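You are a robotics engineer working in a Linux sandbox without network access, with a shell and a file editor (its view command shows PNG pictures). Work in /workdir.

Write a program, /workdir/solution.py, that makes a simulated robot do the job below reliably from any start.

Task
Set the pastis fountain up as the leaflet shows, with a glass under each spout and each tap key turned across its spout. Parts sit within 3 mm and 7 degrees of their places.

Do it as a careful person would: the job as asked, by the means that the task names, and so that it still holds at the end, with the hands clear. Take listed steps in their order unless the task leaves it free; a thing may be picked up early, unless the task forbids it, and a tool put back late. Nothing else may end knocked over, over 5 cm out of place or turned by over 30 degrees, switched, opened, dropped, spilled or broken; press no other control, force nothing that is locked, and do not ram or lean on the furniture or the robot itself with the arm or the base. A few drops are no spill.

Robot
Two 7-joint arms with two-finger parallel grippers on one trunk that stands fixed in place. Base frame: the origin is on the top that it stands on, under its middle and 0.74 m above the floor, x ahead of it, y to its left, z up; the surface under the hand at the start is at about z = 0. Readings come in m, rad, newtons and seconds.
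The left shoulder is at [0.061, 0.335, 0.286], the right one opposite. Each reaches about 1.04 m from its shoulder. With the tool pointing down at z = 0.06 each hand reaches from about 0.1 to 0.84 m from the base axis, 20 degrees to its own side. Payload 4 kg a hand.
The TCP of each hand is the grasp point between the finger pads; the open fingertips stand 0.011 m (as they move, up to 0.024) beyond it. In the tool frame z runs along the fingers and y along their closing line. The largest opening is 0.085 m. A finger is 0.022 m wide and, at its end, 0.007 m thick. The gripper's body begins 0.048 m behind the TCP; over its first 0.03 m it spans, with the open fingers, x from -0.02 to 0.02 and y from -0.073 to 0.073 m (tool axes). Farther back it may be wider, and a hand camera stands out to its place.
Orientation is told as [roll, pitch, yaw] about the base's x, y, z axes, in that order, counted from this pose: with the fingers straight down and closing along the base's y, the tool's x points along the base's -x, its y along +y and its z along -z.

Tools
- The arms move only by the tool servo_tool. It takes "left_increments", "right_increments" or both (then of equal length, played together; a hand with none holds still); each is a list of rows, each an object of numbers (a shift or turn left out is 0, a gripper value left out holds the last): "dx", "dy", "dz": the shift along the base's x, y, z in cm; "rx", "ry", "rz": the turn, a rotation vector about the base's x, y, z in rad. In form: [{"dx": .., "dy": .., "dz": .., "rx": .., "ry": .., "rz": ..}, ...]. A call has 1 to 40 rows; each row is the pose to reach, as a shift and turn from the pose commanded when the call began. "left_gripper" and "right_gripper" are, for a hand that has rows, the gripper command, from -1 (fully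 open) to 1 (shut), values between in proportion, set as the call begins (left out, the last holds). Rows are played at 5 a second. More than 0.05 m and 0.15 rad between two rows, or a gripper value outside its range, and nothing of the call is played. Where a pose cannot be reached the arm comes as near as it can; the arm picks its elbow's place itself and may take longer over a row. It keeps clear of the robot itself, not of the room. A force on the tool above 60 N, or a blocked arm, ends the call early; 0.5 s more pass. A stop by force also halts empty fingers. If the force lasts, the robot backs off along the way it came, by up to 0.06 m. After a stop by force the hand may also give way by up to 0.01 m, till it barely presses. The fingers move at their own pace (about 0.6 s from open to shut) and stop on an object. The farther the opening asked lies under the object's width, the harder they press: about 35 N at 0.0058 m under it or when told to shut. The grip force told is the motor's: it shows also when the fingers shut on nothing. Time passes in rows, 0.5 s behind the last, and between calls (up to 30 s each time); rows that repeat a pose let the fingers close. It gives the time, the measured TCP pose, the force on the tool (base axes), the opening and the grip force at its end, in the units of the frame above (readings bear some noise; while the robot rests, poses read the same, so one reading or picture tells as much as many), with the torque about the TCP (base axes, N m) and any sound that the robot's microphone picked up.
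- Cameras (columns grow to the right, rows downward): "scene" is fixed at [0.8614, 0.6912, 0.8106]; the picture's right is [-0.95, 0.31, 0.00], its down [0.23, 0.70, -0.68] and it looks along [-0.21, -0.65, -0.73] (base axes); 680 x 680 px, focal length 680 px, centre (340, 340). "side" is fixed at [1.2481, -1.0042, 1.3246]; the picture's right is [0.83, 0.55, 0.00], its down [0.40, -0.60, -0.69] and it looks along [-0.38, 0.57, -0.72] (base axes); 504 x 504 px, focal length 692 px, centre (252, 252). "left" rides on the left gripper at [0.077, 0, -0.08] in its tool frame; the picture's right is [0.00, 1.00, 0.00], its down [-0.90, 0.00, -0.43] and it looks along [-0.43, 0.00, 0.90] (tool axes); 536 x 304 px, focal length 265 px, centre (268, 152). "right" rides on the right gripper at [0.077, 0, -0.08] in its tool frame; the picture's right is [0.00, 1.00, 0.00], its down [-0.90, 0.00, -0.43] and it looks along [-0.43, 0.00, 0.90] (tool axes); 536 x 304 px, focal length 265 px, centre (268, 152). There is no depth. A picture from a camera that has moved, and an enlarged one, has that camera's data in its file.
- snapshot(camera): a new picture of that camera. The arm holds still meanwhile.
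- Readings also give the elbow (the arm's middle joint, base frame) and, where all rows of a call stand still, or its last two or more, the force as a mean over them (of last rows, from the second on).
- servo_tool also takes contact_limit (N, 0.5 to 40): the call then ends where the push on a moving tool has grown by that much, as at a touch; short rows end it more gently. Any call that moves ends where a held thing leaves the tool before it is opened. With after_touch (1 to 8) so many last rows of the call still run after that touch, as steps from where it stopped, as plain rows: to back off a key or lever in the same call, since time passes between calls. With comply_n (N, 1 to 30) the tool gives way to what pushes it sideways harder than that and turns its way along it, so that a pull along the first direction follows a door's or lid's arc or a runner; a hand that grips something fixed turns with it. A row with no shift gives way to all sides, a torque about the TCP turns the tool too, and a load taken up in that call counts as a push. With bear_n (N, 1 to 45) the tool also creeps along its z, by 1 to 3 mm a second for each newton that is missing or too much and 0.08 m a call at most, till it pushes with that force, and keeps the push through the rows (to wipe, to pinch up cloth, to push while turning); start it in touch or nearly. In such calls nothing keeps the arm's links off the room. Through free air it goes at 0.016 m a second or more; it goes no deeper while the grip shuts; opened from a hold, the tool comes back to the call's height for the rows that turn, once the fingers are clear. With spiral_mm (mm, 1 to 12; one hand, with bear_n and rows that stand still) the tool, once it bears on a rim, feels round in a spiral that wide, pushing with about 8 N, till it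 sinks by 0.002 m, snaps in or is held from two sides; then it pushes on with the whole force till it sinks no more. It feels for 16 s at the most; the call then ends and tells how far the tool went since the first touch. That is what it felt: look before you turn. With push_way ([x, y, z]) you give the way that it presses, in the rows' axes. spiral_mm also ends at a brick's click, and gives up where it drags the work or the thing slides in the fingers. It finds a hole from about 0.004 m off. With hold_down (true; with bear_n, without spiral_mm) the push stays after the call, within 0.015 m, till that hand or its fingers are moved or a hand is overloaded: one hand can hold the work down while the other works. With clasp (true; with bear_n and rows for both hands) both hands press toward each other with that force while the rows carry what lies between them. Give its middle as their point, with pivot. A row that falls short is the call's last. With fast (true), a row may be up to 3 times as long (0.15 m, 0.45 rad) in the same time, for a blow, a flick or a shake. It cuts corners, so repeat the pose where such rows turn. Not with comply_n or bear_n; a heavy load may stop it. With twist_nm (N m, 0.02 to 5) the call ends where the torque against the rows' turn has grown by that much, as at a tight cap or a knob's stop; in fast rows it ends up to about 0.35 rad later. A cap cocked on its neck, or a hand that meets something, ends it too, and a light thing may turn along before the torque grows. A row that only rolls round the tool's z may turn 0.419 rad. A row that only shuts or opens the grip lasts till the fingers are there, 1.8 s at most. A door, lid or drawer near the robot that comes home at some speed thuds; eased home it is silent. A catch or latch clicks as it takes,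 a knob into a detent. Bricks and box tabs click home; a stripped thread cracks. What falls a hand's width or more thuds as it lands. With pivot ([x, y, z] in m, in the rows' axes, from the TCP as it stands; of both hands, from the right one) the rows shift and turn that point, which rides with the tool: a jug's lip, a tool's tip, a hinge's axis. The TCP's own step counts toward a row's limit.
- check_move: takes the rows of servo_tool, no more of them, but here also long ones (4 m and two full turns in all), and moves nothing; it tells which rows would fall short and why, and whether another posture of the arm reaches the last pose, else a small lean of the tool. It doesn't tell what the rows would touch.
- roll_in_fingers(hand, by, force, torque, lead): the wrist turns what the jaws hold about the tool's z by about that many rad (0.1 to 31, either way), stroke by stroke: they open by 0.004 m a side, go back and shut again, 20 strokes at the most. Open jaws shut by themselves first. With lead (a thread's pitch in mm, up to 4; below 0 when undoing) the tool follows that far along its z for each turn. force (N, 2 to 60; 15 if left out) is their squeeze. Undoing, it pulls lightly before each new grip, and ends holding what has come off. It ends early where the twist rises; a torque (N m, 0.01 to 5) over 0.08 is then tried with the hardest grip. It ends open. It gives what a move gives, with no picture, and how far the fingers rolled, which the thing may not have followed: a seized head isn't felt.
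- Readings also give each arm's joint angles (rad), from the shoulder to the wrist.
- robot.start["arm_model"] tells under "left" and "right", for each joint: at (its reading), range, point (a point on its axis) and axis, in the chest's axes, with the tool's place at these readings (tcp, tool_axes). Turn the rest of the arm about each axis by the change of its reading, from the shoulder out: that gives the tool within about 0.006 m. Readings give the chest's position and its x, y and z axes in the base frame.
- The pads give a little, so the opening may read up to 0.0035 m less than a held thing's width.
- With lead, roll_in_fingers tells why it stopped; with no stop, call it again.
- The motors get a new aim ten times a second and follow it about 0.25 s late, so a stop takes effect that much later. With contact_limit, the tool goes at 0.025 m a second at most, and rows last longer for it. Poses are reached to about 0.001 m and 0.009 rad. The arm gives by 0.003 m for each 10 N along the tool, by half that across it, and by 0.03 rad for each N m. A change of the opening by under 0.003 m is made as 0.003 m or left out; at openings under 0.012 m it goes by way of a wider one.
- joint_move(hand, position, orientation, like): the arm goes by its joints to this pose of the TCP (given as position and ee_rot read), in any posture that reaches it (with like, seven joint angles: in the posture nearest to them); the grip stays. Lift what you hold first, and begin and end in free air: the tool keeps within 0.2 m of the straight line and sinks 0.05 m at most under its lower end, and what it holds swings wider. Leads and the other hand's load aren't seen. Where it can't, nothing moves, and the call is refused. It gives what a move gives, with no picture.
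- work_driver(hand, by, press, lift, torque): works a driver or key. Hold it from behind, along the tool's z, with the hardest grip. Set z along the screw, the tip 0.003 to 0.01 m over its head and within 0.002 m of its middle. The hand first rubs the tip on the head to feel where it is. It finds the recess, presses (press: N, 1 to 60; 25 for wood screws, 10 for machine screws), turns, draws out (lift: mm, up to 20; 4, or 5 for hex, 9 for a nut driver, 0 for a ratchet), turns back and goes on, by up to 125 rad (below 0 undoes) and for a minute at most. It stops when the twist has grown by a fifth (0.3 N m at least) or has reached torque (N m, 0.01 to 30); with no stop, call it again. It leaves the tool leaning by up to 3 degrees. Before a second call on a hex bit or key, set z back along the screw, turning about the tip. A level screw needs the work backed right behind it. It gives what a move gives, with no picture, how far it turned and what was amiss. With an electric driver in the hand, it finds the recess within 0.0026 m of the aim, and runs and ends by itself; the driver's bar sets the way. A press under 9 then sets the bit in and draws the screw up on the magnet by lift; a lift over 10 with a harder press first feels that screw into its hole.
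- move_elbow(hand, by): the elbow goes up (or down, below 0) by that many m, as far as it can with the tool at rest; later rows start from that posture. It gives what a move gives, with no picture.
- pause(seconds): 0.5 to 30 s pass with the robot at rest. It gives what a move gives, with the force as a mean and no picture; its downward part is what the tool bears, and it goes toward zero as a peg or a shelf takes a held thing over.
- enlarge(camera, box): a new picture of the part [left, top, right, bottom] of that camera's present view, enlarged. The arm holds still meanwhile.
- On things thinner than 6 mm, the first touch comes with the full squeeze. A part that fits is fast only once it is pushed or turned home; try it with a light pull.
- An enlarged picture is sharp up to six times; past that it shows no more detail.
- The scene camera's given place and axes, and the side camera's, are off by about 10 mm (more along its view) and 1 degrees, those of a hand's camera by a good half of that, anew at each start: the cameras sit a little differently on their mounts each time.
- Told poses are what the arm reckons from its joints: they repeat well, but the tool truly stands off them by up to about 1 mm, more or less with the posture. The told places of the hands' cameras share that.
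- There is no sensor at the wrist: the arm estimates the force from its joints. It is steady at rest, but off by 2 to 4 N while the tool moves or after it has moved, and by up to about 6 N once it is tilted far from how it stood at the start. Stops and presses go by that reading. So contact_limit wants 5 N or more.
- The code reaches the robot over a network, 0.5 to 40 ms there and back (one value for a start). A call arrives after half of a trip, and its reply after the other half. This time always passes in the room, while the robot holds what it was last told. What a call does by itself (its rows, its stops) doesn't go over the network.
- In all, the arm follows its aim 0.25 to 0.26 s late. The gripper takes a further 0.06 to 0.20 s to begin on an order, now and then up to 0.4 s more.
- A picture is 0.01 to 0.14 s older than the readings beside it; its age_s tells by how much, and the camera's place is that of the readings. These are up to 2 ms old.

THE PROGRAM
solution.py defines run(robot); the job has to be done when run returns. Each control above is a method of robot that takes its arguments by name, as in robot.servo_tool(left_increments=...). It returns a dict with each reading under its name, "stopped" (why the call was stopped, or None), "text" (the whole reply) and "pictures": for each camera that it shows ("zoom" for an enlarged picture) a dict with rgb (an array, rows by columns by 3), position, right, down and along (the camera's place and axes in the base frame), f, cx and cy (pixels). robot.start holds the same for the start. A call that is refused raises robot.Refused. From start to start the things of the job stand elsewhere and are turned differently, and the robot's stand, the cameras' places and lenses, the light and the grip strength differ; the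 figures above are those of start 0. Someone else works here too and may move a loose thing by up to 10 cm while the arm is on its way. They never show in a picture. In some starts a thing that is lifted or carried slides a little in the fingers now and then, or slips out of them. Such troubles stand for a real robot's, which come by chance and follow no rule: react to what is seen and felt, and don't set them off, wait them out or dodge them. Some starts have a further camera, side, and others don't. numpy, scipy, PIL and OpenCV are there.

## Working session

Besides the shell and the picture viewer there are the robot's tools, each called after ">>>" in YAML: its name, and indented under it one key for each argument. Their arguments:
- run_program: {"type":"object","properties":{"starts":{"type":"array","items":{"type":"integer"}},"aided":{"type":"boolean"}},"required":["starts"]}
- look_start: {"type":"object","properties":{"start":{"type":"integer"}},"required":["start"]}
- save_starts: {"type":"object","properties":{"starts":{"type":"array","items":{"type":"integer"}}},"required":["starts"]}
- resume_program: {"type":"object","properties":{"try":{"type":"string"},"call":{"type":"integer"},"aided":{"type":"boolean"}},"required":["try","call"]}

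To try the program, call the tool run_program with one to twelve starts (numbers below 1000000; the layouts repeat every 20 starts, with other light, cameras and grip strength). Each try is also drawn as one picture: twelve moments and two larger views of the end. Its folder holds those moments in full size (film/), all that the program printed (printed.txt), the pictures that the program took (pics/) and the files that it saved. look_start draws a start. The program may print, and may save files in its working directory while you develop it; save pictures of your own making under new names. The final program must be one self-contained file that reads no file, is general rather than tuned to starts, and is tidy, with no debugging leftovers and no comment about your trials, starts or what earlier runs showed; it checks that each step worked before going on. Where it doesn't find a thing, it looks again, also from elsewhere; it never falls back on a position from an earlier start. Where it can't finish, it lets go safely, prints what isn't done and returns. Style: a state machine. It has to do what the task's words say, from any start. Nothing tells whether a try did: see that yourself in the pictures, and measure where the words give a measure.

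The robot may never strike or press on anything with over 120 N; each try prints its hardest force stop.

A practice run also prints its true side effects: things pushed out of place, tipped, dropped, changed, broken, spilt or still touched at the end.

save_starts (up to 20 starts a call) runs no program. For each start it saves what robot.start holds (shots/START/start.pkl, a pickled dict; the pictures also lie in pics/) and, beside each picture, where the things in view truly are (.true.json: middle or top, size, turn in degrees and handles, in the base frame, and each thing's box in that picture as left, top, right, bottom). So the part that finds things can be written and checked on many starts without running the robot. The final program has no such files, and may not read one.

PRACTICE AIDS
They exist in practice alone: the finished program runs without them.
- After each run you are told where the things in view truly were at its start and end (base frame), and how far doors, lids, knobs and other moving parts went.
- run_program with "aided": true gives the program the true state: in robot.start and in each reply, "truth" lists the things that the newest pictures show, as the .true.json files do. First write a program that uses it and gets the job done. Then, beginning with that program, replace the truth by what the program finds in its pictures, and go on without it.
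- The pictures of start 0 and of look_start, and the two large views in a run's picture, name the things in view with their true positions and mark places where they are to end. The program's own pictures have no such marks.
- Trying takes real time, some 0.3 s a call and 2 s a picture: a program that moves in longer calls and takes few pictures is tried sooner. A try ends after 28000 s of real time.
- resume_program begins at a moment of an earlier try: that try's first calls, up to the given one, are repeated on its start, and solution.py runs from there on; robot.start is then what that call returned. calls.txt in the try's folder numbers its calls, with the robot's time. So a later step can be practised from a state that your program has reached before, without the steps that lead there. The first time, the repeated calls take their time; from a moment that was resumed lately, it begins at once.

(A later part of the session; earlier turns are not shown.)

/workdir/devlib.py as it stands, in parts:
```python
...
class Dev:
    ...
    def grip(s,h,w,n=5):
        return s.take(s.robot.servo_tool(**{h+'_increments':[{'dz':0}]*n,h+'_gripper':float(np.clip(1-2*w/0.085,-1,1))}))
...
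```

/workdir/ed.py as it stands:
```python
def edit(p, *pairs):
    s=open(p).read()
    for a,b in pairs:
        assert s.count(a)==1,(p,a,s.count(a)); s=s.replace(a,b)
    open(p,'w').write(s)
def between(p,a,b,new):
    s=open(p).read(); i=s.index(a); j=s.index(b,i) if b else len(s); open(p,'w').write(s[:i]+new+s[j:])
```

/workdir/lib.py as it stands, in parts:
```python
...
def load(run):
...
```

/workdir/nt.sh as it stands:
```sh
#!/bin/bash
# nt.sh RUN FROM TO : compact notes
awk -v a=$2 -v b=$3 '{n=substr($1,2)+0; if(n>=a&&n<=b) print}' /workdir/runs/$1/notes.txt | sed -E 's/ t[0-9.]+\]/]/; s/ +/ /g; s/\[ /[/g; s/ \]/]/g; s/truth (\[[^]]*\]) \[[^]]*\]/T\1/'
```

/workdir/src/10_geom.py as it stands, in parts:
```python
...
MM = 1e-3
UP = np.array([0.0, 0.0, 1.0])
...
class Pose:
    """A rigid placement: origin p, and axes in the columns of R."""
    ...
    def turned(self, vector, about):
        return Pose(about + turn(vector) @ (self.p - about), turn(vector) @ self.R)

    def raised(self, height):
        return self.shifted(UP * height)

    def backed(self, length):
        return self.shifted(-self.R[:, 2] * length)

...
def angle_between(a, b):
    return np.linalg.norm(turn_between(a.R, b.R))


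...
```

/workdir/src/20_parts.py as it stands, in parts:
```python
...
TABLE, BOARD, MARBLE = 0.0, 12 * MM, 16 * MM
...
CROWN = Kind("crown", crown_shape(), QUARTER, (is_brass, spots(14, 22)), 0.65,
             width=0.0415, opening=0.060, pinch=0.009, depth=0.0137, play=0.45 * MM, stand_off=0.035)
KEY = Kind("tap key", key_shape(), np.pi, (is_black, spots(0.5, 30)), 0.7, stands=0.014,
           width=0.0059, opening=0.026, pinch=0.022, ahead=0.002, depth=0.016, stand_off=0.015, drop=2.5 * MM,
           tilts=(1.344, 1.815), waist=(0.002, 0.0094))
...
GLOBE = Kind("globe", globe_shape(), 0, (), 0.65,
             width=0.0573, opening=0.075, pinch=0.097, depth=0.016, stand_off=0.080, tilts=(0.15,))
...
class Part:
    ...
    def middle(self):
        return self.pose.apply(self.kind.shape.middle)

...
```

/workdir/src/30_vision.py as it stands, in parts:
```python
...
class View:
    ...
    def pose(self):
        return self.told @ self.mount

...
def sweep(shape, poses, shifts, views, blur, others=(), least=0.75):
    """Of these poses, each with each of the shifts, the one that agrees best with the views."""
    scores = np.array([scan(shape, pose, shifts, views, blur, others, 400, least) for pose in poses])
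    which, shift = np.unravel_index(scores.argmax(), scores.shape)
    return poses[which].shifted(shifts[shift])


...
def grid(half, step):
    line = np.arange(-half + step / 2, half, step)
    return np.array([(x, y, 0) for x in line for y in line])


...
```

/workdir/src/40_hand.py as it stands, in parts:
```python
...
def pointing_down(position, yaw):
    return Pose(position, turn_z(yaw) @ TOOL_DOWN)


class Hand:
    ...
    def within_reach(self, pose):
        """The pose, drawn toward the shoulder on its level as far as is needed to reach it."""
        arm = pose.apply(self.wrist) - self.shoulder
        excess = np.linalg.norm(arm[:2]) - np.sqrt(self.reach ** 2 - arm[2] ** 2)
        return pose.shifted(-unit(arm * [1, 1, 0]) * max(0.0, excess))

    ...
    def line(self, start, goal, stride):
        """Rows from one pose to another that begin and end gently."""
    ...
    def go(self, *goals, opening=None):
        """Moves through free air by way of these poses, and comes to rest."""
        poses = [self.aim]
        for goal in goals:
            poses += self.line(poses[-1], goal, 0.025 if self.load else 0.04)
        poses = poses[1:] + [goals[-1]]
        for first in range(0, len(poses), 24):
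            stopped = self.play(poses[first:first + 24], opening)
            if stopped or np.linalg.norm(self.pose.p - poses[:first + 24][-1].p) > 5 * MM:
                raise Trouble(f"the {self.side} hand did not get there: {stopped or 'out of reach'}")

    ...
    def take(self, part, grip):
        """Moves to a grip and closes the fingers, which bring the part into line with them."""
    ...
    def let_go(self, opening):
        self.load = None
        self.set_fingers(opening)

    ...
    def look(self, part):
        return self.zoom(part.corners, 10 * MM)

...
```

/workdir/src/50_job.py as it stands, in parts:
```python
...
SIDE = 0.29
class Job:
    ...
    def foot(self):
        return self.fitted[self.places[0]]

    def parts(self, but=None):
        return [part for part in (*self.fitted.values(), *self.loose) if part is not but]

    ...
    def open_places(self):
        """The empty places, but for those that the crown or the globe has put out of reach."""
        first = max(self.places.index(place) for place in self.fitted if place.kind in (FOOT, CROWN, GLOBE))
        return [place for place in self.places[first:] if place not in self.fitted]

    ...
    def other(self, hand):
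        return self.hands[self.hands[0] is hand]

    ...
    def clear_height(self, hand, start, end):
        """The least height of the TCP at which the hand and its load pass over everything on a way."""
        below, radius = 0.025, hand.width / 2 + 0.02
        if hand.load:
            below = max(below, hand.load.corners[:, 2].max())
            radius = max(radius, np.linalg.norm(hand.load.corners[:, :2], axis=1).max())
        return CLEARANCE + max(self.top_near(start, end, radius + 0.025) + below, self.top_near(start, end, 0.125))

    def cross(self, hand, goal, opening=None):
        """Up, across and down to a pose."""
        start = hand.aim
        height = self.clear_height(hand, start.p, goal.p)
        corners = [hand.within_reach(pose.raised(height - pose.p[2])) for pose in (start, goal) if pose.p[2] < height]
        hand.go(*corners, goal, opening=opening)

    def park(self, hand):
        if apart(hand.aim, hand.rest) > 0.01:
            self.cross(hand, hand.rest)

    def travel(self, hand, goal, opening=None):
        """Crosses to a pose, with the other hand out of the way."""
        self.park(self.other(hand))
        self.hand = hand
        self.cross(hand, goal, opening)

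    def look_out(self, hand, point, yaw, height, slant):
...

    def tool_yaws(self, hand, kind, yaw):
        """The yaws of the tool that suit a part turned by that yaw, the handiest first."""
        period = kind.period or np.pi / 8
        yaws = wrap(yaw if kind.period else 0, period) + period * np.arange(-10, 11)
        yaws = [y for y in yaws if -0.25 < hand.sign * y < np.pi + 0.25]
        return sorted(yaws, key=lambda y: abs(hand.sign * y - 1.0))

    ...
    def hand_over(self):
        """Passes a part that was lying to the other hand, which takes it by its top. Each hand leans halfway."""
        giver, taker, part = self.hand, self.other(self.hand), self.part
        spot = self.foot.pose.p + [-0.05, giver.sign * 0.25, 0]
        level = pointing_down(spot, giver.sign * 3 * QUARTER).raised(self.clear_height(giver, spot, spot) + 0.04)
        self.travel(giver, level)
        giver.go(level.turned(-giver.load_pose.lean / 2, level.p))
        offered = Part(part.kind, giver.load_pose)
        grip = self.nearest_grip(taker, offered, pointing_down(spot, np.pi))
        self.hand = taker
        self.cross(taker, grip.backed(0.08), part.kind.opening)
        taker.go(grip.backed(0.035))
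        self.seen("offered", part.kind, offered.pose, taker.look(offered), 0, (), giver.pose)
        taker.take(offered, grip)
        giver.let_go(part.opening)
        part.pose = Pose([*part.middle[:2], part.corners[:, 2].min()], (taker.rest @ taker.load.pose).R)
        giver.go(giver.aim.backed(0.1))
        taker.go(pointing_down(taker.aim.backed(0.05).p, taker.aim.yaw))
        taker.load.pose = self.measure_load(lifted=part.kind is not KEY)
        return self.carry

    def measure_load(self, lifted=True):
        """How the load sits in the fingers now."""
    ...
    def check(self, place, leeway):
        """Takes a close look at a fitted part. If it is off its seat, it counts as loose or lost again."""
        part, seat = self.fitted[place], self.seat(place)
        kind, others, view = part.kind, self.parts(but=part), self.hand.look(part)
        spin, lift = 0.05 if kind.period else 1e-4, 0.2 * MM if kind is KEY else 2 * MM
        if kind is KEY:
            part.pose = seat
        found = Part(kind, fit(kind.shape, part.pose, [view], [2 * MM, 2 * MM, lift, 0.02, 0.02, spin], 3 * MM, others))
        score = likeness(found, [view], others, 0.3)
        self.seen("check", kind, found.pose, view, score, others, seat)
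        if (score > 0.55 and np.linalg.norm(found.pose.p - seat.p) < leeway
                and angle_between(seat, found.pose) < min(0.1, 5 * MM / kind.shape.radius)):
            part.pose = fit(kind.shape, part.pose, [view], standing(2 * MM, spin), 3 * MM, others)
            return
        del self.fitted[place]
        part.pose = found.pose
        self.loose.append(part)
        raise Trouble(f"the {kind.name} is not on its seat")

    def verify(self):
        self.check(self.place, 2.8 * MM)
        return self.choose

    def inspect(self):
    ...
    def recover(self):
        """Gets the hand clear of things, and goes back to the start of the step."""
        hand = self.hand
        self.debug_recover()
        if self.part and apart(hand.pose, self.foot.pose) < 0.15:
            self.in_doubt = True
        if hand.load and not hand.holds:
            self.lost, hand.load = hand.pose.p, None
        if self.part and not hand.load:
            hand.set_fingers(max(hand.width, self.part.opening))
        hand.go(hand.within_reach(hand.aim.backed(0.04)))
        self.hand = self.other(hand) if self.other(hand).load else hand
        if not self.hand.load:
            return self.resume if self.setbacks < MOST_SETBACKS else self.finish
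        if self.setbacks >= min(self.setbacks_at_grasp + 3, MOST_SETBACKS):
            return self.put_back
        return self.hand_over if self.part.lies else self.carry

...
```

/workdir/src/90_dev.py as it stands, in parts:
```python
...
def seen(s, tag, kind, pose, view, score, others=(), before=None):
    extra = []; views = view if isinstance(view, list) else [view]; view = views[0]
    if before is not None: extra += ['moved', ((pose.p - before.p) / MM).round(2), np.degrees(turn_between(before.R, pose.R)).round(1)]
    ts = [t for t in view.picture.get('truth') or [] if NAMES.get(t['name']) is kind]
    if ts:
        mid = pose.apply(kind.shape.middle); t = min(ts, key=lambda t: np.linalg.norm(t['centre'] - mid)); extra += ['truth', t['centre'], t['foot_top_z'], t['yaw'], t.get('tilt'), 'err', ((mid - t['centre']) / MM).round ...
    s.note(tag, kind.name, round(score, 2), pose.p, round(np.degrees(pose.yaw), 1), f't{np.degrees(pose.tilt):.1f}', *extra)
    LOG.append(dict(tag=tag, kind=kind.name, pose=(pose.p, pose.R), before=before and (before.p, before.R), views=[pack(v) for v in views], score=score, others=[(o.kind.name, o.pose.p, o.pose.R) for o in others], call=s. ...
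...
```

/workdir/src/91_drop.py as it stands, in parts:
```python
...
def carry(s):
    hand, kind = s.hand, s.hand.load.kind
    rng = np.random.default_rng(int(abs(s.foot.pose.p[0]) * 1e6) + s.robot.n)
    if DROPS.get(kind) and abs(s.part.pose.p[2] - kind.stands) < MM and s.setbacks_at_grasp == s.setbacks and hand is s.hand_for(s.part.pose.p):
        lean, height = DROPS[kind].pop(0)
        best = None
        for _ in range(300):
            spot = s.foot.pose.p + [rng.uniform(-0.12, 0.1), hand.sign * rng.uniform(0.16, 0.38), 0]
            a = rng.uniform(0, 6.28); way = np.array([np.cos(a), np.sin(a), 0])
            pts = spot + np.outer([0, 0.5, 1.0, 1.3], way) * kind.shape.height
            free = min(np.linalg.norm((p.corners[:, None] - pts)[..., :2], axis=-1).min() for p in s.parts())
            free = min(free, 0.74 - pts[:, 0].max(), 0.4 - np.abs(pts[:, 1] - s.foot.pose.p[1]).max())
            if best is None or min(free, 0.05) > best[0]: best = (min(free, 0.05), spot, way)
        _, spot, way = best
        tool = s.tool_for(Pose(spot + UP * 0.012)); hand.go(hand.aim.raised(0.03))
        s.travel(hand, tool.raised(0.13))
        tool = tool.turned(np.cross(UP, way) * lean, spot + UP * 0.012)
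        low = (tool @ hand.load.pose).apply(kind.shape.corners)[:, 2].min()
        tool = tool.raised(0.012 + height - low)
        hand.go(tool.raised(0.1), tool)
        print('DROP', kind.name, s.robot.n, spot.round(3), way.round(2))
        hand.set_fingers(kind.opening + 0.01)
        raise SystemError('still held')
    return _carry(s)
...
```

```bash
cd /workdir && cat > tmp/moves.py <<'E'
import pickle, numpy as np, glob, os, sys
for d in sorted(sum((glob.glob('runs/'+a) for a in sys.argv[1:]),[])):
    if not os.path.exists(d+'/trace.pkl'): continue
    T=pickle.load(open(d+'/trace.pkl','rb')); prev=None; hands=None
    for n,name,r in T:
        if 'left_position' not in r or not r.get('truth'): continue
        h=[np.array(r[s+'_position']) for s in ('left','right')]; sq=[r[s+'_grasp_force'] for s in ('left','right')]
        if prev:
            pt,ph,psq=prev
            for o in pt:
                c=[q for q in r['truth'] if q['name']==o['name']]
                if not c or len(c)<sum(q['name']==o['name'] for q in pt): continue
                q=min(c,key=lambda q:np.linalg.norm(np.subtract(q['centre'],o['centre'])))
                dd=np.linalg.norm(np.subtract(q['centre'],o['centre'])); dy=abs((q['yaw']-o['yaw']+180)%360-180)
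                near=min(np.linalg.norm(a-o['centre']) for a in ph)
                held=any(s>2 and np.linalg.norm(a-o['centre'])<0.09 for a,s in zip(ph,psq))
                if (dd>0.004 or dy>6) and not held and dd<0.13: print(d[5:],n,o['name'],o['centre'],o['yaw'],'->',q['centre'],q['yaw'],'hand dist %.2f -> %.2f'%(near,min(np.linalg.norm(a-o['centre']) for a in h)))
        prev=r['truth'],h,sq
E
python3 tmp/moves.py '*' | cut -c1-170 | head -60
```

```text
009_start15 95 pastis glass [0.56, 0.433, 0.049] 92.0 -> [0.588, 0.385, 0.049] 94.0 hand dist 0.10 -> 0.07
009_start15 97 pastis glass [0.588, 0.385, 0.049] 94.0 -> [0.605, 0.357, 0.049] 92.0 hand dist 0.09 -> 0.26
009_start16 67 pastis glass [0.695, -0.252, 0.049] 89.0 -> [0.673, -0.191, 0.049] 93.0 hand dist 0.34 -> 0.10
010_start10 240 tap key [0.535, -0.007, 0.135] 136.0 -> [0.535, -0.008, 0.135] 149.0 hand dist 0.09 -> 0.09
010_start18 242 tap key [0.627, -0.007, 0.135] 45.0 -> [0.625, -0.007, 0.139] 44.0 hand dist 0.13 -> 0.13
010_start18 243 tap key [0.625, -0.007, 0.139] 44.0 -> [0.63, 0.075, 0.135] 142.0 hand dist 0.12 -> 0.12
010_start18 262 tap key [0.539, -0.003, 0.135] 134.0 -> [0.544, -0.008, 0.135] 136.0 hand dist 0.09 -> 0.09
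010_start18 262 tap key [0.63, 0.075, 0.135] 142.0 -> [0.54, 0.077, 0.136] 47.0 hand dist 0.10 -> 0.10
010_start5 288 ice strainer [0.618, 0.273, 0.033] 91.0 -> [0.573, 0.313, 0.033] 91.0 hand dist 0.08 -> 0.05
010_start5 290 ice strainer [0.573, 0.313, 0.033] 91.0 -> [0.564, 0.321, 0.033] 91.0 hand dist 0.08 -> 0.11
010_start8 228 tap key [0.655, 0.082, 0.135] 125.0 -> [0.659, 0.079, 0.135] 125.0 hand dist 0.09 -> 0.09
010_start8 255 tap key [0.652, 0.087, 0.135] 140.0 -> [0.653, 0.085, 0.135] 129.0 hand dist 0.09 -> 0.09
010_start8 263 tap key [0.652, 0.085, 0.135] 129.0 -> [0.655, 0.082, 0.135] 128.0 hand dist 0.09 -> 0.09
011_start21 287 tap key [0.553, -0.284, 0.03] -100.0 -> [0.565, -0.286, 0.019] -100.0 hand dist 0.07 -> 0.11
011_start22 64 pastis glass [0.692, -0.242, 0.049] 89.0 -> [0.684, -0.18, 0.049] 90.0 hand dist 0.34 -> 0.10
011_start22 66 pastis glass [0.684, -0.18, 0.049] 90.0 -> [0.683, -0.176, 0.049] 90.0 hand dist 0.11 -> 0.15
011_start8 129 pastis glass [0.486, 0.438, 0.049] 91.0 -> [0.543, 0.422, 0.049] 98.0 hand dist 0.27 -> 0.09
011_start8 131 pastis glass [0.543, 0.422, 0.049] 98.0 -> [0.57, 0.414, 0.049] 99.0 hand dist 0.11 -> 0.15
012_start26 86 pastis glass [0.562, 0.418, 0.049] 86.0 -> [0.573, 0.344, 0.049] 91.0 hand dist 0.28 -> 0.09
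012_start29 128 pastis glass [0.702, -0.311, 0.049] 95.0 -> [0.692, -0.252, 0.049] 96.0 hand dist 0.36 -> 0.09
012_start29 130 pastis glass [0.692, -0.252, 0.049] 96.0 -> [0.69, -0.24, 0.049] 96.0 hand dist 0.11 -> 0.14
013_start30 81 fountain leaflet [0.285, -0.122, 0.133] 86.0 -> [0.255, -0.115, 0.133] 91.0 hand dist 0.21 -> 0.14
013_start30 82 fountain leaflet [0.255, -0.115, 0.133] 91.0 -> [0.246, -0.113, 0.133] 92.0 hand dist 0.17 -> 0.14
013_start30 94 pastis glass [0.541, 0.428, 0.049] 94.0 -> [0.611, 0.434, 0.049] 104.0 hand dist 0.27 -> 0.09
013_start30 96 pastis glass [0.611, 0.434, 0.049] 104.0 -> [0.626, 0.435, 0.049] 107.0 hand dist 0.12 -> 0.12
013_start31 283 tap key [0.614, 0.077, 0.135] 135.0 -> [0.614, 0.077, 0.135] 169.0 hand dist 0.21 -> 0.24
013_start31 310 glass globe [0.516, 0.28, 0.067] 93.0 -> [0.512, 0.277, 0.067] 93.0 hand dist 0.10 -> 0.10
```

```bash
cd /workdir && for d in runs/00[89]* runs/01[012]*; do grep -H -A1 "has left the fingers" $d/printed.txt 2>/dev/null | tr '\n' ' ' | sed -E 's/runs\/[0-9a-z_]+\/printed.txt-//g; s/\/printed.txt//' ; [ -n "$(grep 'has left the fingers' $d/printed.txt)" ] && echo; done | cut -c1-200; grep -h "check" runs/01[12]*/notes.txt | awk '{k=$4; s=($4=="tap")?$6:$5; if(s<0.75) print}' | cut -c1-150 | head
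```

```text
runs/009_start8:carry: the crown has left the fingers [153 t240.3] recover at [ 0.5535 -0.186   0.1556] 0.038 0.1 -- runs/009_start8/printed.txt:carry: the strainer has left the fingers [305 t464.1] r
runs/010_start17:carry: the strainer has left the fingers    at call 305 
runs/010_start7:grasp: the glass has left the fingers    at call 72 
runs/011_start20:grasp: the glass has left the fingers    at call 93 
runs/011_start21:grasp: the tap key has left the fingers    at call 209 
runs/011_start8:carry: the tap key has left the fingers    at call 186 
runs/012_start21:carry: the lid has left the fingers    at call 321 
runs/012_start27:carry: the stem has left the fingers    at call 54 
```

```bash
cd /workdir && cp -r src tmp/src_013 && python3 - <<'E'
from ed import *
J='src/50_job.py'
edit(J,
('''        """Up, across and down to a pose."""
        start = hand.aim
        height = self.clear_height(hand, start.p, goal.p)
        corners = [hand.within_reach(pose.raised(height - pose.p[2])) for pose in (start, goal) if pose.p[2] < height]
        hand.go(*corners, goal, opening=opening)
''','''        """Up, across and down to a pose."""
        self.hand, start = hand, pointing_down(hand.aim.p, hand.aim.yaw)
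        height = self.clear_height(hand, start.p, goal.p)
        corners = [hand.within_reach(pose.raised(max(0, height - pose.p[2]))) for pose in (start, goal)]
        hand.go(*corners, goal, opening=opening)
'''),
('''        self.park(self.other(hand))
        self.hand = hand
        self.cross(hand, goal, opening)
''','''        self.park(self.other(hand))
        self.cross(hand, goal, opening)
'''),
('''    def tool_yaws(self, hand, kind, yaw):''','''    def free_spot(self, hand):
        """The point on the hand's board that lies farthest from all parts."""
        corners = np.vstack([part.corners for part in self.parts()])
        points = self.foot.pose.p + [0, hand.sign * SIDE, BOARD] + grid(0.06, 0.02)
        return max(points, key=lambda point: np.linalg.norm((corners - point)[:, :2], axis=1).min())

    def tool_yaws(self, hand, kind, yaw):'''),
('''        spot = self.foot.pose.p + [-0.05, giver.sign * 0.25, 0]
''','''        spot = self.foot.pose.p + [-0.04, giver.sign * 0.17, 0]
'''),
('''        self.hand = taker
        self.cross(taker, grip.backed(0.08), part.kind.opening)
        taker.go(grip.backed(0.035))
        self.seen("offered", part.kind, offered.pose, taker.look(offered), 0, (), giver.pose)
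        taker.take(offered, grip)
        giver.let_go(part.opening)
        part.pose = Pose([*part.middle[:2], part.corners[:, 2].min()], (taker.rest @ taker.load.pose).R)
        giver.go(giver.aim.backed(0.1))
        taker.go(pointing_down(taker.aim.backed(0.05).p, taker.aim.yaw))
        taker.load.pose = self.measure_load(lifted=part.kind is not KEY)
''','''        self.cross(taker, grip.backed(0.08), part.kind.opening)
        taker.go(grip.backed(0.035))
        taker.take(offered, grip)
        giver.let_go(part.opening)
        part.pose = Pose(self.free_spot(taker), (taker.rest @ taker.load.pose).R)
        self.in_doubt = True
        giver.go(giver.aim.backed(0.1))
        taker.go(taker.within_reach(pointing_down(taker.aim.backed(0.05).p, taker.aim.yaw)))
        taker.load.pose = self.measure_load(lifted=part.kind is not KEY)
'''),
('''        del self.fitted[place]
        part.pose = found.pose
        self.loose.append(part)
''','''        del self.fitted[place]
        poses = [found.pose.turned(UP * yaw, found.pose.p) for yaw in np.arange(0, kind.period or 0.01, 0.05)]
        part.pose = sweep(kind.shape, poses, grid(2 * MM, 0.5 * MM), [view], 0.4 * MM, others, 0.3)
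        self.loose.append(part)
'''),
('''        self.check(self.place, 2.8 * MM)
        return self.choose
''','''        """Checks the part just fitted; and all of them, if the next part will put some out of reach."""
        self.check(self.place, 2.8 * MM)
        self.in_doubt |= any(place.kind in (CROWN, GLOBE) for place in self.open_places()[:1])
        return self.choose
'''),
('''        hand.go(hand.within_reach(hand.aim.backed(0.04)))
        self.hand''','''        if hand.aim.p[2] < self.clear_height(hand, hand.aim.p, hand.aim.p) + 0.04:
            hand.go(hand.within_reach(hand.aim.backed(0.04)))
        self.hand'''),
)
edit('src/40_hand.py',
('''        for goal in goals:
            poses += self.line(poses[-1], goal, 0.025 if self.load else 0.04)
''','''        for goal in goals:
            if np.linalg.norm(goal.p - poses[-1].p) > 0.5 * MM or angle_between(goal, poses[-1]) > 0.01:
                poses += self.line(poses[-1], goal, 0.025 if self.load else 0.04)
'''))
edit('src/91_drop.py',
('''            spot = s.foot.pose.p + [rng.uniform(-0.12, 0.1), hand.sign * rng.uniform(0.16, 0.38), 0]
            a = rng.uniform(0, 6.28); way = np.array([np.cos(a), np.sin(a), 0])
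''','''            spot = np.array([rng.uniform(0.52, 0.66), s.foot.pose.p[1] + hand.sign * rng.uniform(0.13, 0.38), 0])
            a = rng.uniform(0, 6.28) if kind is KEY else hand.sign * rng.uniform(1.0, 2.3); way = np.array([np.cos(a), np.sin(a), 0])
'''))
E
./build.sh src/91_drop.py
```

```text
1491 solution.py
```

>>> run_program:
  starts: [32,33,34]
  aided: true

```text
start 32: the program ran to its end; ended at 2138 s after 565 calls; force stops 0; side effects: none; picture: runs/014_start32/film.png
truly, at the start (base frame, m): fountain foot middle [0.608, 0.056, 0.021], turned 93.0 degrees; fountain stem middle [0.69, -0.147, 0.063], turned 92.0 degrees; pastis glass middle [0.459, 0.413, 0.049], turned 93.0 degrees; pastis glass middle [0.696, -0.325, 0.049], turned 92.0 degrees; pastis glass middle [0.693, -0.235, 0.049], turned 92.0 degrees; pastis glass middle [0.549, 0.417, 0.049], turned 93.0 degrees; tap crown middle [0.548, -0.19, 0.035], turned 92.0 degrees; tap key middle [0.668, 0.427, 0.033], turned 93.0 degrees; tap key middle [0.613, -0.323, 0.033], turned 92.0 degrees; tap key middle [0.553, -0.325, 0.033], turned 92.0 degrees; tap key middle [0.641, 0.366, 0.033], turned 93.0 degrees; red seal middle [0.483, -0.318, 0.025], turned 92.0 degrees; glass globe middle [0.49, 0.279, 0.067], turned 93.0 degrees; ice strainer middle [0.603, 0.249, 0.033], turned 93.0 degrees; fountain lid middle [0.679, 0.297, 0.03], turned 93.0 degrees; pale fountain parts board middle [0.59, -0.239, 0.015], turned 92.0 degrees
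truly, at the end (base frame, m): fountain foot middle [0.608, 0.056, 0.021], turned 93.0 degrees; fountain stem middle [0.609, 0.056, 0.071], turned 93.0 degrees; pastis glass middle [0.459, 0.413, 0.049], turned 93.0 degrees; pastis glass middle [0.696, -0.325, 0.049], turned 92.0 degrees; pastis glass middle [0.672, -0.161, 0.034], turned 27.0 degrees; pastis glass middle [0.549, 0.417, 0.049], turned 93.0 degrees; tap crown middle [0.548, -0.19, 0.035], turned 92.0 degrees; tap key middle [0.668, 0.427, 0.033], turned 93.0 degrees; tap key middle [0.613, -0.323, 0.033], turned 92.0 degrees; tap key middle [0.553, -0.325, 0.033], turned 92.0 degrees; tap key middle [0.641, 0.366, 0.033], turned 93.0 degrees; red seal middle [0.483, -0.318, 0.025], turned 92.0 degrees; glass globe middle [0.49, 0.279, 0.067], turned 93.0 degrees; ice strainer middle [0.603, 0.249, 0.033], turned 93.0 degrees; fountain lid middle [0.679, 0.297, 0.03], turned 93.0 degrees; dark fountain parts board middle [0.568, 0.328, 0.015], turned 93.0 degrees
DROP stem 58 [ 0.654 -0.157  0.   ] [-0.15 -0.99  0.  ]
carry: the stem has left the fingers
   at call 59
DROP glass 100 [ 0.655 -0.109  0.   ] [ 0.17 -0.99  0.  ]
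carry: the glass has left the fingers
   at call 101
approach: the glass is not where it was
   at call 172
hunt: the glass is not found
   at call 231
hunt: the glass is not found
   at call 297
hunt: the glass is not found
   at call 368
hunt: the glass is not found
   at call 433
hunt: the glass is not found
   at call 496
approach: the glass is not where it was
   at call 562
Not done: glass, glass, glass, glass, crown, tap key, tap key, tap key, tap key, seal, globe, strainer, lid

start 33: the program ran to its end; ended at 1955 s after 791 calls; force stops 0; side effects: none; picture: runs/014_start33/film.png
truly, at the start (base frame, m): fountain foot middle [0.575, 0.057, 0.021], turned 83.0 degrees; fountain stem middle [0.698, -0.15, 0.063], turned 87.0 degrees; pastis glass middle [0.49, 0.422, 0.049], turned 90.0 degrees; pastis glass middle [0.689, -0.328, 0.049], turned 87.0 degrees; pastis glass middle [0.693, -0.238, 0.049], turned 87.0 degrees; pastis glass middle [0.58, 0.422, 0.049], turned 90.0 degrees; tap crown middle [0.553, -0.181, 0.035], turned 87.0 degrees; tap key middle [0.7, 0.427, 0.033], turned 90.0 degrees; tap key middle [0.606, -0.319, 0.033], turned 87.0 degrees; tap key middle [0.546, -0.316, 0.033], turned 87.0 degrees; tap key middle [0.67, 0.367, 0.033], turned 90.0 degrees; red seal middle [0.477, -0.302, 0.025], turned 87.0 degrees; glass globe middle [0.515, 0.287, 0.067], turned 90.0 degrees; ice strainer middle [0.627, 0.252, 0.033], turned 90.0 degrees; fountain lid middle [0.705, 0.296, 0.03], turned 90.0 degrees; fountain leaflet middle [0.312, -0.135, 0.133], turned 85.0 degrees
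truly, at the end (base frame, m): fountain foot middle [0.575, 0.057, 0.021], turned 83.0 degrees; fountain stem middle [0.575, 0.056, 0.071], turned 173.0 degrees; pastis glass middle [0.526, 0.119, 0.053], turned 113.0 degrees; pastis glass middle [0.624, -0.006, 0.053], turned 88.0 degrees; pastis glass middle [0.512, 0.007, 0.053], turned 132.0 degrees; pastis glass middle [0.638, 0.105, 0.053], turned 90.0 degrees; tap crown middle [0.575, 0.056, 0.131], turned 83.0 degrees; tap key middle [0.622, 0.093, 0.135], turned 129.0 degrees; tap key middle [0.528, 0.019, 0.135], turned -51.0 degrees; tap key middle [0.612, 0.009, 0.135], turned 39.0 degrees; tap key middle [0.538, 0.103, 0.135], turned 38.0 degrees; red seal middle [0.575, 0.056, 0.136], turned 87.0 degrees; glass globe middle [0.576, 0.056, 0.193], turned 90.0 degrees; ice strainer middle [0.533, 0.245, 0.033], turned 81.0 degrees; fountain lid middle [0.705, 0.296, 0.03], turned 90.0 degrees; dark fountain parts board middle [0.596, 0.332, 0.015], turned 90.0 degrees
DROP stem 57 [ 0.649 -0.125  0.   ] [-0.07 -1.    0.  ]
carry: the stem has left the fingers
   at call 58
   |73| stopped in row 11 (right hand): the force on the tool changed by as much as was asked; the commanded pose now lies on the row's line, as far along as the tool got
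grasp: the fingers met something beside the stem
   at call 73
   |80| stopped in row 11 (right hand): the force on the tool changed by as much as was asked; the commanded pose now lies on the row's line, as far along as the tool got
grasp: the fingers met something beside the stem
   at call 80
   |87| stopped in row 11 (right hand): the force on the tool changed by as much as was asked; the commanded pose now lies on the row's line, as far along as the tool got
grasp: the fingers met something beside the stem
   at call 87
   |94| stopped in row 11 (right hand): the force on the tool changed by as much as was asked; the commanded pose now lies on the row's line, as far along as the tool got
grasp: the fingers met something beside the stem
   at call 94
   |101| stopped in row 11 (right hand): the force on the tool changed by as much as was asked; the commanded pose now lies on the row's line, as far along as the tool got
grasp: the fingers met something beside the stem
   at call 101
   |108| stopped in row 11 (right hand): the force on the tool changed by as much as was asked; the commanded pose now lies on the row's line, as far along as the tool got
grasp: the fingers met something beside the stem
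   at call 108
DROP glass 158 [ 0.654 -0.098  0.   ] [ 0.33 -0.94  0.  ]
carry: the glass has left the fingers
   at call 159
hunt: the glass is not found
   at call 229
hunt: the glass is not found
   at call 299
approach: the glass is not where it was
   at call 369
hunt: the glass is not found
   at call 446
DROP tap key 538 [0.597 0.377 0.   ] [ 0.72 -0.7   0.  ]
carry: the tap key has left the fingers
   at call 539
DROP tap key 562 [ 0.58  -0.223  0.   ] [0.49 0.87 0.  ]
carry: the tap key has left the fingers
   at call 563
DROP strainer 787 [0.532 0.25  0.   ] [-0.13  0.99  0.  ]
carry: the strainer has left the fingers
   at call 788
Not done: strainer, lid

start 34: the program ran to its end; ended at 357 s after 229 calls; force stops 0; side effects: none; picture: runs/014_start34/film.png
truly, at the start (base frame, m): fountain foot middle [0.601, 0.048, 0.021], turned 91.0 degrees; fountain stem middle [0.696, -0.138, 0.063], turned 91.0 degrees; pastis glass middle [0.486, 0.406, 0.049], turned 92.0 degrees; pastis glass middle [0.7, -0.316, 0.049], turned 91.0 degrees; pastis glass middle [0.698, -0.226, 0.049], turned 91.0 degrees; pastis glass middle [0.576, 0.409, 0.049], turned 92.0 degrees; tap crown middle [0.554, -0.178, 0.035], turned 91.0 degrees; tap key middle [0.695, 0.419, 0.033], turned 92.0 degrees; tap key middle [0.617, -0.312, 0.033], turned 91.0 degrees; tap key middle [0.557, -0.313, 0.033], turned 91.0 degrees; tap key middle [0.668, 0.358, 0.033], turned 92.0 degrees; red seal middle [0.487, -0.305, 0.025], turned 91.0 degrees; glass globe middle [0.516, 0.272, 0.067], turned 92.0 degrees; ice strainer middle [0.629, 0.241, 0.033], turned 92.0 degrees; fountain lid middle [0.705, 0.288, 0.03], turned 92.0 degrees; pale fountain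 parts board middle [0.595, -0.228, 0.015], turned 91.0 degrees
truly, at the end (base frame, m): fountain foot middle [0.601, 0.048, 0.021], turned 91.0 degrees; fountain stem middle [0.643, -0.194, 0.03], turned -131.0 degrees; pastis glass middle [0.486, 0.406, 0.049], turned 92.0 degrees; pastis glass middle [0.7, -0.316, 0.049], turned 91.0 degrees; pastis glass middle [0.71, -0.193, 0.049], turned 95.0 degrees; pastis glass middle [0.576, 0.409, 0.049], turned 92.0 degrees; tap crown middle [0.554, -0.178, 0.035], turned 91.0 degrees; tap key middle [0.695, 0.419, 0.033], turned 92.0 degrees; tap key middle [0.617, -0.312, 0.033], turned 91.0 degrees; tap key middle [0.557, -0.313, 0.033], turned 91.0 degrees; tap key middle [0.668, 0.358, 0.033], turned 92.0 degrees; red seal middle [0.487, -0.305, 0.025], turned 91.0 degrees; glass globe middle [0.516, 0.272, 0.067], turned 92.0 degrees; ice strainer middle [0.629, 0.241, 0.033], turned 92.0 degrees; fountain lid middle [0.705, 0.288, 0.03], turned 92.0 degrees; dark fountain parts board middle [0.594, 0.32, 0.015], turned 92.0 degrees
e the stem
   at call 156
   |163| stopped in row 10 (right hand): the force on the tool changed by as much as was asked; the commanded pose now lies on the row's line, as far along as the tool got
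grasp: the fingers met something beside the stem
   at call 163
   |170| stopped in row 10 (right hand): the force on the tool changed by as much as was asked; the commanded pose now lies on the row's line, as far along as the tool got
grasp: the fingers met something beside the stem
   at call 170
   |177| stopped in row 10 (right hand): the force on the tool changed by as much as was asked; the commanded pose now lies on the row's line, as far along as the tool got
grasp: the fingers met something beside the stem
   at call 177
   |184| stopped in row 10 (right hand): the force on the tool changed by as much as was asked; the commanded pose now lies on the row's line, as far along as the tool got
grasp: the fingers met something beside the stem
   at call 184
   |191| stopped in row 10 (right hand): the force on the tool changed by as much as was asked; the commanded pose now lies on the row's line, as far along as the tool got
grasp: the fingers met something beside the stem
   at call 191
   |198| stopped in row 10 (right hand): the force on the tool changed by as much as was asked; the commanded pose now lies on the row's line, as far along as the tool got
grasp: the fingers met something beside the stem
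   at call 198
   |205| stopped in row 11 (right hand): the force on the tool changed by as much as was asked; the commanded pose now lies on the row's line, as far along as the tool got
grasp: the fingers met something beside the stem
   at call 205
   |212| stopped in row 11 (right hand): the force on the tool changed by as much as was asked; the commanded pose now lies on the row's line, as far along as the tool got
grasp: the fingers met something beside the stem
   at call 212
   |219| stopped in row 11 (right hand): the force on the tool changed by as much as was asked; the commanded pose now lies on the row's line, as far along as the tool got
grasp: the fingers met something beside the stem
   at call 219
   |226| stopped in row 10 (right hand): the force on the tool changed by as much as was asked; the commanded pose now lies on the row's line, as far along as the tool got
grasp: the fingers met something beside the stem
   at call 226
Not done: stem, glass, glass, glass, glass, crown, tap key, tap key, tap key, tap key, seal, globe, strainer, lid
```

```bash
cd /workdir && echo S32 && ./nt.sh 014_start32 56 240 | cut -c1-190 && echo S33 && ./nt.sh 014_start33 56 130 | cut -c1-190 | head -24 && echo S34 && ./nt.sh 014_start34 50 95 | cut -c1-190
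```

```text
S32
[59] recover at [0.6428 -0.2302 0.1258] 0.0401 0.0
[69] study stem 1.1 [0.6557 -0.1872 0.012] 91.5 t0.0 moved [-0.09 0.19 1.38] [0.1 0.2 1.9] T[0.655, -0.188, 0.063] 90.0 0 err [0.7 0.8 -0.]
[71] examine stem 1.18 [0.6559 -0.1873 0.012] 90.7 t0.0 T[0.655, -0.188, 0.063] 90.0 0 err [0.9 0.7 -0.]
[73] examine stem 1.08 [0.6557 -0.1872 0.012] 179.2 t0.0 T[0.655, -0.188, 0.063] 90.0 0 err [0.7 0.8 -0.]
[77] load stem 1.17 [0.656 -0.1876 0.0118] 179.2 t0.2 moved [-0.47 -0.32 0.02] [-0.1 0.3 -0.] T[0.655, -0.188, 0.063] 90.0 0 err [1. 0.6 -0.2]
[80] sight foot 1.04 [0.6084 0.0565 0.] 3.0 t0.0 moved [-0.05 -0.08 0.01] [-0. -0. -0.] T[0.608, 0.056, 0.021] 93.0 0 err [0.4 0.5 0.2]
[82] load stem 1.12 [0.6088 0.0566 0.0566] -177.3 t0.2 moved [0.49 0.17 -0.18] [0.1 -0.3 -0.1] T[0.608, 0.056, 0.108] 93.0 0 err [0.8 0.4 -0.4]
[84] load stem 1.16 [0.6083 0.0567 0.044] -176.8 t0.3 moved [0.05 -0.01 -0.25] [0.1 -0.1 0.] T[0.608, 0.056, 0.095] 93.0 0 err [0.2 0.5 -0.]
[85] insert False [-0.0928 0.2143 0.1884]
[88] check stem 1.12 [0.6087 0.0562 0.02] 2.3 t0.1 moved [0.31 -0.24 0.3] [-0.1 0. -0.7] T[0.609, 0.056, 0.071] 93.0 0 err [-0.2 0.3 0.]
[90] examine glass 1.1 [0.6933 -0.2344 0.012] 0.0 t0.0 T[0.693, -0.235, 0.049] 92.0 0 err [0.3 0.6 0.]
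[92] examine glass 1.07 [0.6933 -0.2342 0.012] 0.0 t0.0 T[0.693, -0.235, 0.049] 92.0 0 err [0.3 0.8 0.]
[96] load glass 0.9 [0.6934 -0.2343 0.0123] -0.1 t0.2 moved [0.24 0.06 0.02] [-0. 0.2 -0.] T[0.693, -0.235, 0.049] 92.0 0 err [0.4 0.7 0.3]
[101] recover at [0.6646 -0.164 0.0873] 0.0804 0.0
[111] study glass 0.65 [0.6037 -0.0207 0.0072] -0.1 t77.7 moved [4.07 3.53 -9.34] [-6.9 -0. -0.1] T[0.672, -0.161, 0.034] 27.0 84 err [-68.5 104.1 -18.9]
[115] study glass 0.48 [0.5955 -0.0216 0.0111] -2.5 t81.9 moved [13.88 2.54 -6.28] [-2.6 -0. -3.3] T[0.672, -0.161, 0.034] 27.0 84 err [-78.7 102.8 -17.7]
[119] study glass 0.31 [0.8121 -0.2706 0.0232] -88.2 t87.2 moved [0.5 -10.42 -4.78] [-0.1 0.7 -2.9] T[0.696, -0.325, 0.049] 92.0 0 err [79.1 54.7 -24.]
[128] study glass 0.49 [0.6955 0.2749 0.0129] -2.8 t86.2 moved [10.03 -5.05 -5.64] [3. -0. -2.7] T[0.549, 0.417, 0.049] 93.0 0 err [144.9 -179. -33.7]
[132] study glass 0.16 [0.6211 0.2084 0.0343] 10.0 t77.5 moved [-1.67 -8.47 -4.04] [-4.4 -0.4 10.] T[0.549, 0.417, 0.049] 93.0 0 err [78.5 -244.2 -6.7]
[136] study glass 0.34 [0.6674 0.2365 0.0221] -12.5 t85.2 moved [3.47 -3.14 -6.41] [0.5 -0.4 -10.5] T[0.549, 0.417, 0.049] 93.0 0 err [108.9 -216.1 -23.8]
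[145] study glass 0.29 [0.6082 -0.1312 0.0295] 173.8 t84.6 moved [1.02 5.05 13.29] [-1.8 -0.1 -0.7] T[0.672, -0.161, 0.034] 27.0 84 err [-61.5 66.5 -1.]
[149] study glass 0.32 [0.5957 -0.1306 0.0309] 172.8 t86.2 moved [5.44 5.45 14.23] [-1.9 0.2 -3.6] T[0.672, -0.161, 0.034] 27.0 84 err [-71.9 67.1 -0.7]
[153] study glass 0.38 [0.6258 -0.1314 0.0312] 179.4 t85.7 moved [-13.63 3.43 15.34] [-2.4 -0.2 -1.3] T[0.672, -0.161, 0.034] 27.0 84 err [-46.4 66.5 -0.]
[163] study glass 0.55 [0.6015 -0.0205 0.0099] -2.6 t79.2 moved [1.04 0.33 -6.52] [-5.7 0.1 -3.] T[0.672, -0.161, 0.034] 27.0 84 err [-72.3 104.2 -17.2]
[168] study glass 0.77 [0.5551 0.1137 0.0018] -16.2 t11.5 moved [-0.12 9.87 -15.22] [1.4 -0.2 0.] T[0.672, -0.161, 0.034] 27.0 84 err [-118.7 267.6 4.1]
[170] examine glass 0.85 [0.558 0.1115 0.0018] -16.2 t11.5 T[0.672, -0.161, 0.034] 27.0 84 err [-115.8 265.3 4.1]
[172] examine glass 0.68 [0.5612 0.1102 0.0018] -16.2 t11.5 T[0.672, -0.161, 0.034] 27.0 84 err [-112.6 264. 4.1]
[172] recover at [0.5527 0.0896 0.1118] 0.0703 0.0
[184] study glass 0.42 [0.435 -0.0255 0.0104] 175.9 t82.8 moved [-11.28 0.17 -4.53] [0.3 -0.2 0.] T[0.672, -0.161, 0.034] 27.0 84 err [-235.8 172.2 -18.9]
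[193] study glass 0.16 [0.6236 0.1449 -0.0061] 69.5 t10.5 moved [-2.78 -14.48 -7.57] [-3.1 0.3 0.6] T[0.549, 0.417, 0.049] 93.0 0 err [81.3 -271.3 -18.7]
[197] study glass 0.35 [0.7445 0.2355 0.0161] -178.0 t90.7 moved [7.9 -3.31 -1.81] [4.4 0. 0.1] T[0.549, 0.417, 0.049] 93.0 0 err [195.7 -218.5 -33.4]
[201] study glass 0.39 [0.6745 0.2799 0.0248] -1.7 t81.8 moved [2.11 3.02 5.74] [-2.8 0.4 2.7] T[0.549, 0.417, 0.049] 93.0 0 err [125.7 -173.7 -18.9]
[210] study glass -0.01 [0.5567 -0.0265 0.0226] -15.2 t10.0 moved [7.73 0.7 2.36] [0.2 -1.5 -0.3] T[0.672, -0.161, 0.034] 27.0 84 err [-116.5 128.2 25.]
[214] study glass 0.52 [0.6592 -0.1812 0.0326] 101.4 t87.7 moved [-6.08 0.15 10.08] [-0.5 2.5 -9.5] T[0.672, -0.161, 0.034] 27.0 84 err [23.7 -14.2 0.]
[218] study glass 0.1 [0.6312 -0.0299 -0.0041] 135.8 t9.3 moved [-0.5 11.8 -6.33] [1.2 -0.2 -0.2] T[0.672, -0.161, 0.034] 27.0 84 err [-35.1 132.9 -1.6]
[227] study glass 0.23 [0.6584 0.0621 0.0099] 161.0 t6.2 moved [10.93 5.09 -8.75] [1.9 -2.3 0.3] T[0.672, -0.161, 0.034] 27.0 84 err [-14. 227.1 12.7]
[231] study glass 0.15 [0.4238 0.0809 0.0189] 81.6 t83.8 moved [1.57 17.53 -17.09] [-0.1 -3.6 -8.9] T[0.672, -0.161, 0.034] 27.0 84 err [-211.8 236.1 -11.1]
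[231] recover at [0.4601 0.0635 0.1655] 0.0852 0.1
S33
[58] recover at [0.6441 -0.1992 0.1264] 0.0396 0.0
[68] study stem 1.1 [0.6435 -0.1514 0.0334] 104.6 t95.4 moved [-0.28 0.13 -0.88] [-1.2 -9.6 -0.9] T[0.638, -0.201, 0.03] -159.0 95 err [0.2 -0.9 -1.3]
[70] examine stem 1.14 [0.6436 -0.1512 0.0334] 83.1 t95.4 T[0.638, -0.201, 0.03] -159.0 95 err [0.3 -0.7 -1.4]
[72] examine stem 1.14 [0.6437 -0.1515 0.0334] 83.1 t95.4 T[0.638, -0.201, 0.03] -159.0 95 err [0.4 -1. -1.3]
[73] recover at [0.6397 -0.1985 0.0644] 0.0396 0.1
[77] examine stem 1.14 [0.6436 -0.1514 0.0334] -64.6 t95.4 T[0.638, -0.201, 0.03] -159.0 95 err [0.3 -0.9 -1.3]
[79] examine stem 1.11 [0.6435 -0.1513 0.0334] -96.8 t95.4 T[0.638, -0.201, 0.03] -159.0 95 err [0.2 -0.8 -1.4]
[80] recover at [0.6384 -0.1985 0.0649] 0.0396 0.1
[84] examine stem 1.13 [0.6436 -0.1512 0.0334] -97.0 t95.4 T[0.638, -0.201, 0.03] -159.0 95 err [0.3 -0.7 -1.4]
[86] examine stem 1.15 [0.6435 -0.1515 0.0334] 114.0 t95.4 T[0.638, -0.201, 0.03] -159.0 95 err [0.2 -1. -1.4]
[87] recover at [0.6385 -0.1991 0.0642] 0.0396 0.1
[91] examine stem 1.13 [0.6435 -0.1513 0.0334] 114.0 t95.4 T[0.638, -0.201, 0.03] -159.0 95 err [0.2 -0.8 -1.4]
[93] examine stem 1.1 [0.6435 -0.1514 0.0334] 107.7 t95.4 T[0.638, -0.201, 0.03] -159.0 95 err [0.2 -0.9 -1.4]
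[94] recover at [0.639 -0.1982 0.0646] 0.0396 0.3
[98] examine stem 1.13 [0.6437 -0.1512 0.0334] 83.0 t95.4 T[0.638, -0.201, 0.03] -159.0 95 err [0.4 -0.7 -1.4]
[100] examine stem 1.12 [0.6437 -0.1513 0.0334] 82.7 t95.4 T[0.638, -0.201, 0.03] -159.0 95 err [0.4 -0.8 -1.4]
[101] recover at [0.6395 -0.1987 0.0643] 0.0396 0.1
[105] examine stem 1.12 [0.6435 -0.1512 0.0334] -58.0 t95.4 T[0.638, -0.201, 0.03] -159.0 95 err [0.2 -0.7 -1.4]
[107] examine stem 1.13 [0.6436 -0.1514 0.0334] -67.2 t95.4 T[0.638, -0.201, 0.03] -159.0 95 err [0.3 -0.9 -1.4]
[108] recover at [0.6382 -0.1993 0.0645] 0.0396 0.0
[112] examine stem 1.12 [0.6434 -0.1513 0.0334] -96.7 t95.4 T[0.638, -0.201, 0.03] -159.0 95 err [0.1 -0.9 -1.4]
[114] examine stem 1.12 [0.6437 -0.1513 0.0334] -97.0 t95.4 T[0.638, -0.201, 0.03] -159.0 95 err [0.4 -0.8 -1.4]
S34
[50] examine stem 1.11 [0.6959 -0.1375 0.012] -179.9 t0.0 T[0.696, -0.138, 0.063] 91.0 0 err [-0.1 0.5 -0.]
[54] load stem 1.14 [0.6959 -0.1379 0.0118] -179.6 t0.4 moved [0.56 -0.88 0.] [-0.4 -0.6 0.2] T[0.696, -0.138, 0.063] 90.0 0 err [-0.4 0.3 -0.2]
[59] recover at [0.6463 -0.1853 0.1268] 0.0408 0.1
[69] study stem 1.1 [0.6457 -0.1433 0.0337] 114.8 t95.5 moved [-0.44 0.08 -0.42] [-0.7 -6.7 -0.4] T[0.643, -0.194, 0.03] -130.0 95 err [0.2 0. -1.2]
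[71] examine stem 1.13 [0.6456 -0.1435 0.0337] 86.3 t95.5 T[0.643, -0.194, 0.03] -130.0 95 err [0.2 -0.2 -1.2]
[73] examine stem 0.97 [0.6457 -0.1435 0.0337] 78.5 t95.5 T[0.643, -0.194, 0.03] -130.0 95 err [0.3 -0.2 -1.2]
[74] recover at [0.644 -0.1903 0.0866] 0.0428 0.0
[78] examine stem 1.14 [0.6457 -0.1433 0.0337] -58.6 t95.5 T[0.643, -0.194, 0.03] -130.0 95 err [0.3 0. -1.2]
[80] examine stem 0.95 [0.6457 -0.1433 0.0337] -89.1 t95.5 T[0.643, -0.194, 0.03] -130.0 95 err [0.3 -0. -1.2]
[81] recover at [0.6438 -0.1901 0.0865] 0.0425 0.1
[85] examine stem 1.13 [0.6456 -0.1431 0.0337] -93.1 t95.5 T[0.643, -0.194, 0.03] -130.0 95 err [0.2 0.2 -1.2]
[87] examine stem 0.95 [0.6457 -0.1434 0.0337] -98.7 t95.5 T[0.643, -0.194, 0.03] -130.0 95 err [0.2 -0.1 -1.2]
[88] recover at [0.6435 -0.1908 0.0864] 0.0428 0.1
[92] examine stem 1.13 [0.6456 -0.1431 0.0337] 131.2 t95.5 T[0.643, -0.194, 0.03] -130.0 95 err [0.2 0.2 -1.3]
[93] recover at [0.6454 -0.1906 0.1] 0.0408 0.7
```

```bash
cd /workdir && cat lib.py mont.py | head -80
```

```text
import glob,pickle,time
for _f in sorted(glob.glob('/workdir/src/[1-5]*.py')): exec(compile(open(_f).read(),_f,'exec'))
from mont import mont
np.set_printoptions(precision=4,suppress=True,linewidth=200)
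NAMES={'fountain foot':FOOT,'fountain stem':STEM,'pastis glass':GLASS,'tap crown':CROWN,'tap key':KEY,'red seal':SEAL,'glass globe':GLOBE,'ice strainer':STRAINER,'fountain lid':LID}
def tpose(t): return upright([*t['centre'][:2],t['foot_top_z'][0]],np.radians(t['yaw']))
def draw(v,sh,ps,scale=2,im=None,col=(0,255,0),others=()):
    if im is None:
        im=np.clip(v.image[...,::-1],0,255); im=(im*(0.6+0.4*v.free[...,None])).astype(np.uint8)
        im=cv2.resize(im,None,fx=scale,fy=scale,interpolation=cv2.INTER_CUBIC)
    X,_=v.edges_of(sh,ps,others)
    for u in v.project(X)*scale-0.5:
        if np.abs(u).max()<1e4: cv2.circle(im,tuple(np.round(u*16).astype(int)),12,col,-1,cv2.LINE_AA,4)
    return im
import json,os
KINDS={k.name:k for k in NAMES.values()}
def unpack(d):
    p=dict(d['picture']); p['rgb']=cv2.imdecode(p['rgb'],1); v=View(p,Pose(*d['mount'])); v.free=cv2.imdecode(d['free'],0); v.picture=p; return v
def load(run):
    d=glob.glob(f'/workdir/runs/{run.rstrip("/")}')[0]; L=pickle.load(open(d+'/log.pkl','rb'))
    for l in L:
        l['views']=[unpack(v) for v in l['views']]
        for k in ('pose','before','foot'):
            if l.get(k): l[k]=Pose(*l[k])
        if 'kind' in l: l['kind']=KINDS[l['kind']]
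        l['others']=[Part(KINDS[n],Pose(p,R)) for n,p,R in l.get('others',[])]
    return L
def pics(run):
    out=[]
    for f in sorted(glob.glob(f'/workdir/runs/{run}*/pics/*_zoom.png')):
        j=json.load(open(f[:-3]+'json')); j['rgb']=cv2.imread(f)[...,::-1].copy(); out.append(j)
    return out
import sys,cv2,numpy as np
def mont(out,files,cols=3,scale=1.0):
    ims=[cv2.imread(f) if isinstance(f,str) else f for f in files]
    h=max(i.shape[0] for i in ims); w=max(i.shape[1] for i in ims)
    rows=(len(ims)+cols-1)//cols
    M=np.zeros((rows*h,cols*w,3),np.uint8)
    for k,i in enumerate(ims):
        r,c=divmod(k,cols); M[r*h:r*h+i.shape[0],c*w:c*w+i.shape[1]]=i
        if isinstance(files[k],str): cv2.putText(M,files[k].split('/')[-1][:-4],(c*w+3,r*h+14),0,0.5,(0,255,255),1)
    if scale!=1: M=cv2.resize(M,None,fx=scale,fy=scale,interpolation=cv2.INTER_AREA if scale<1 else cv2.INTER_CUBIC)
    cv2.imwrite(out,M)
if __name__=='__main__':
    mont(sys.argv[1],sys.argv[4:],int(sys.argv[2]),float(sys.argv[3]))
```

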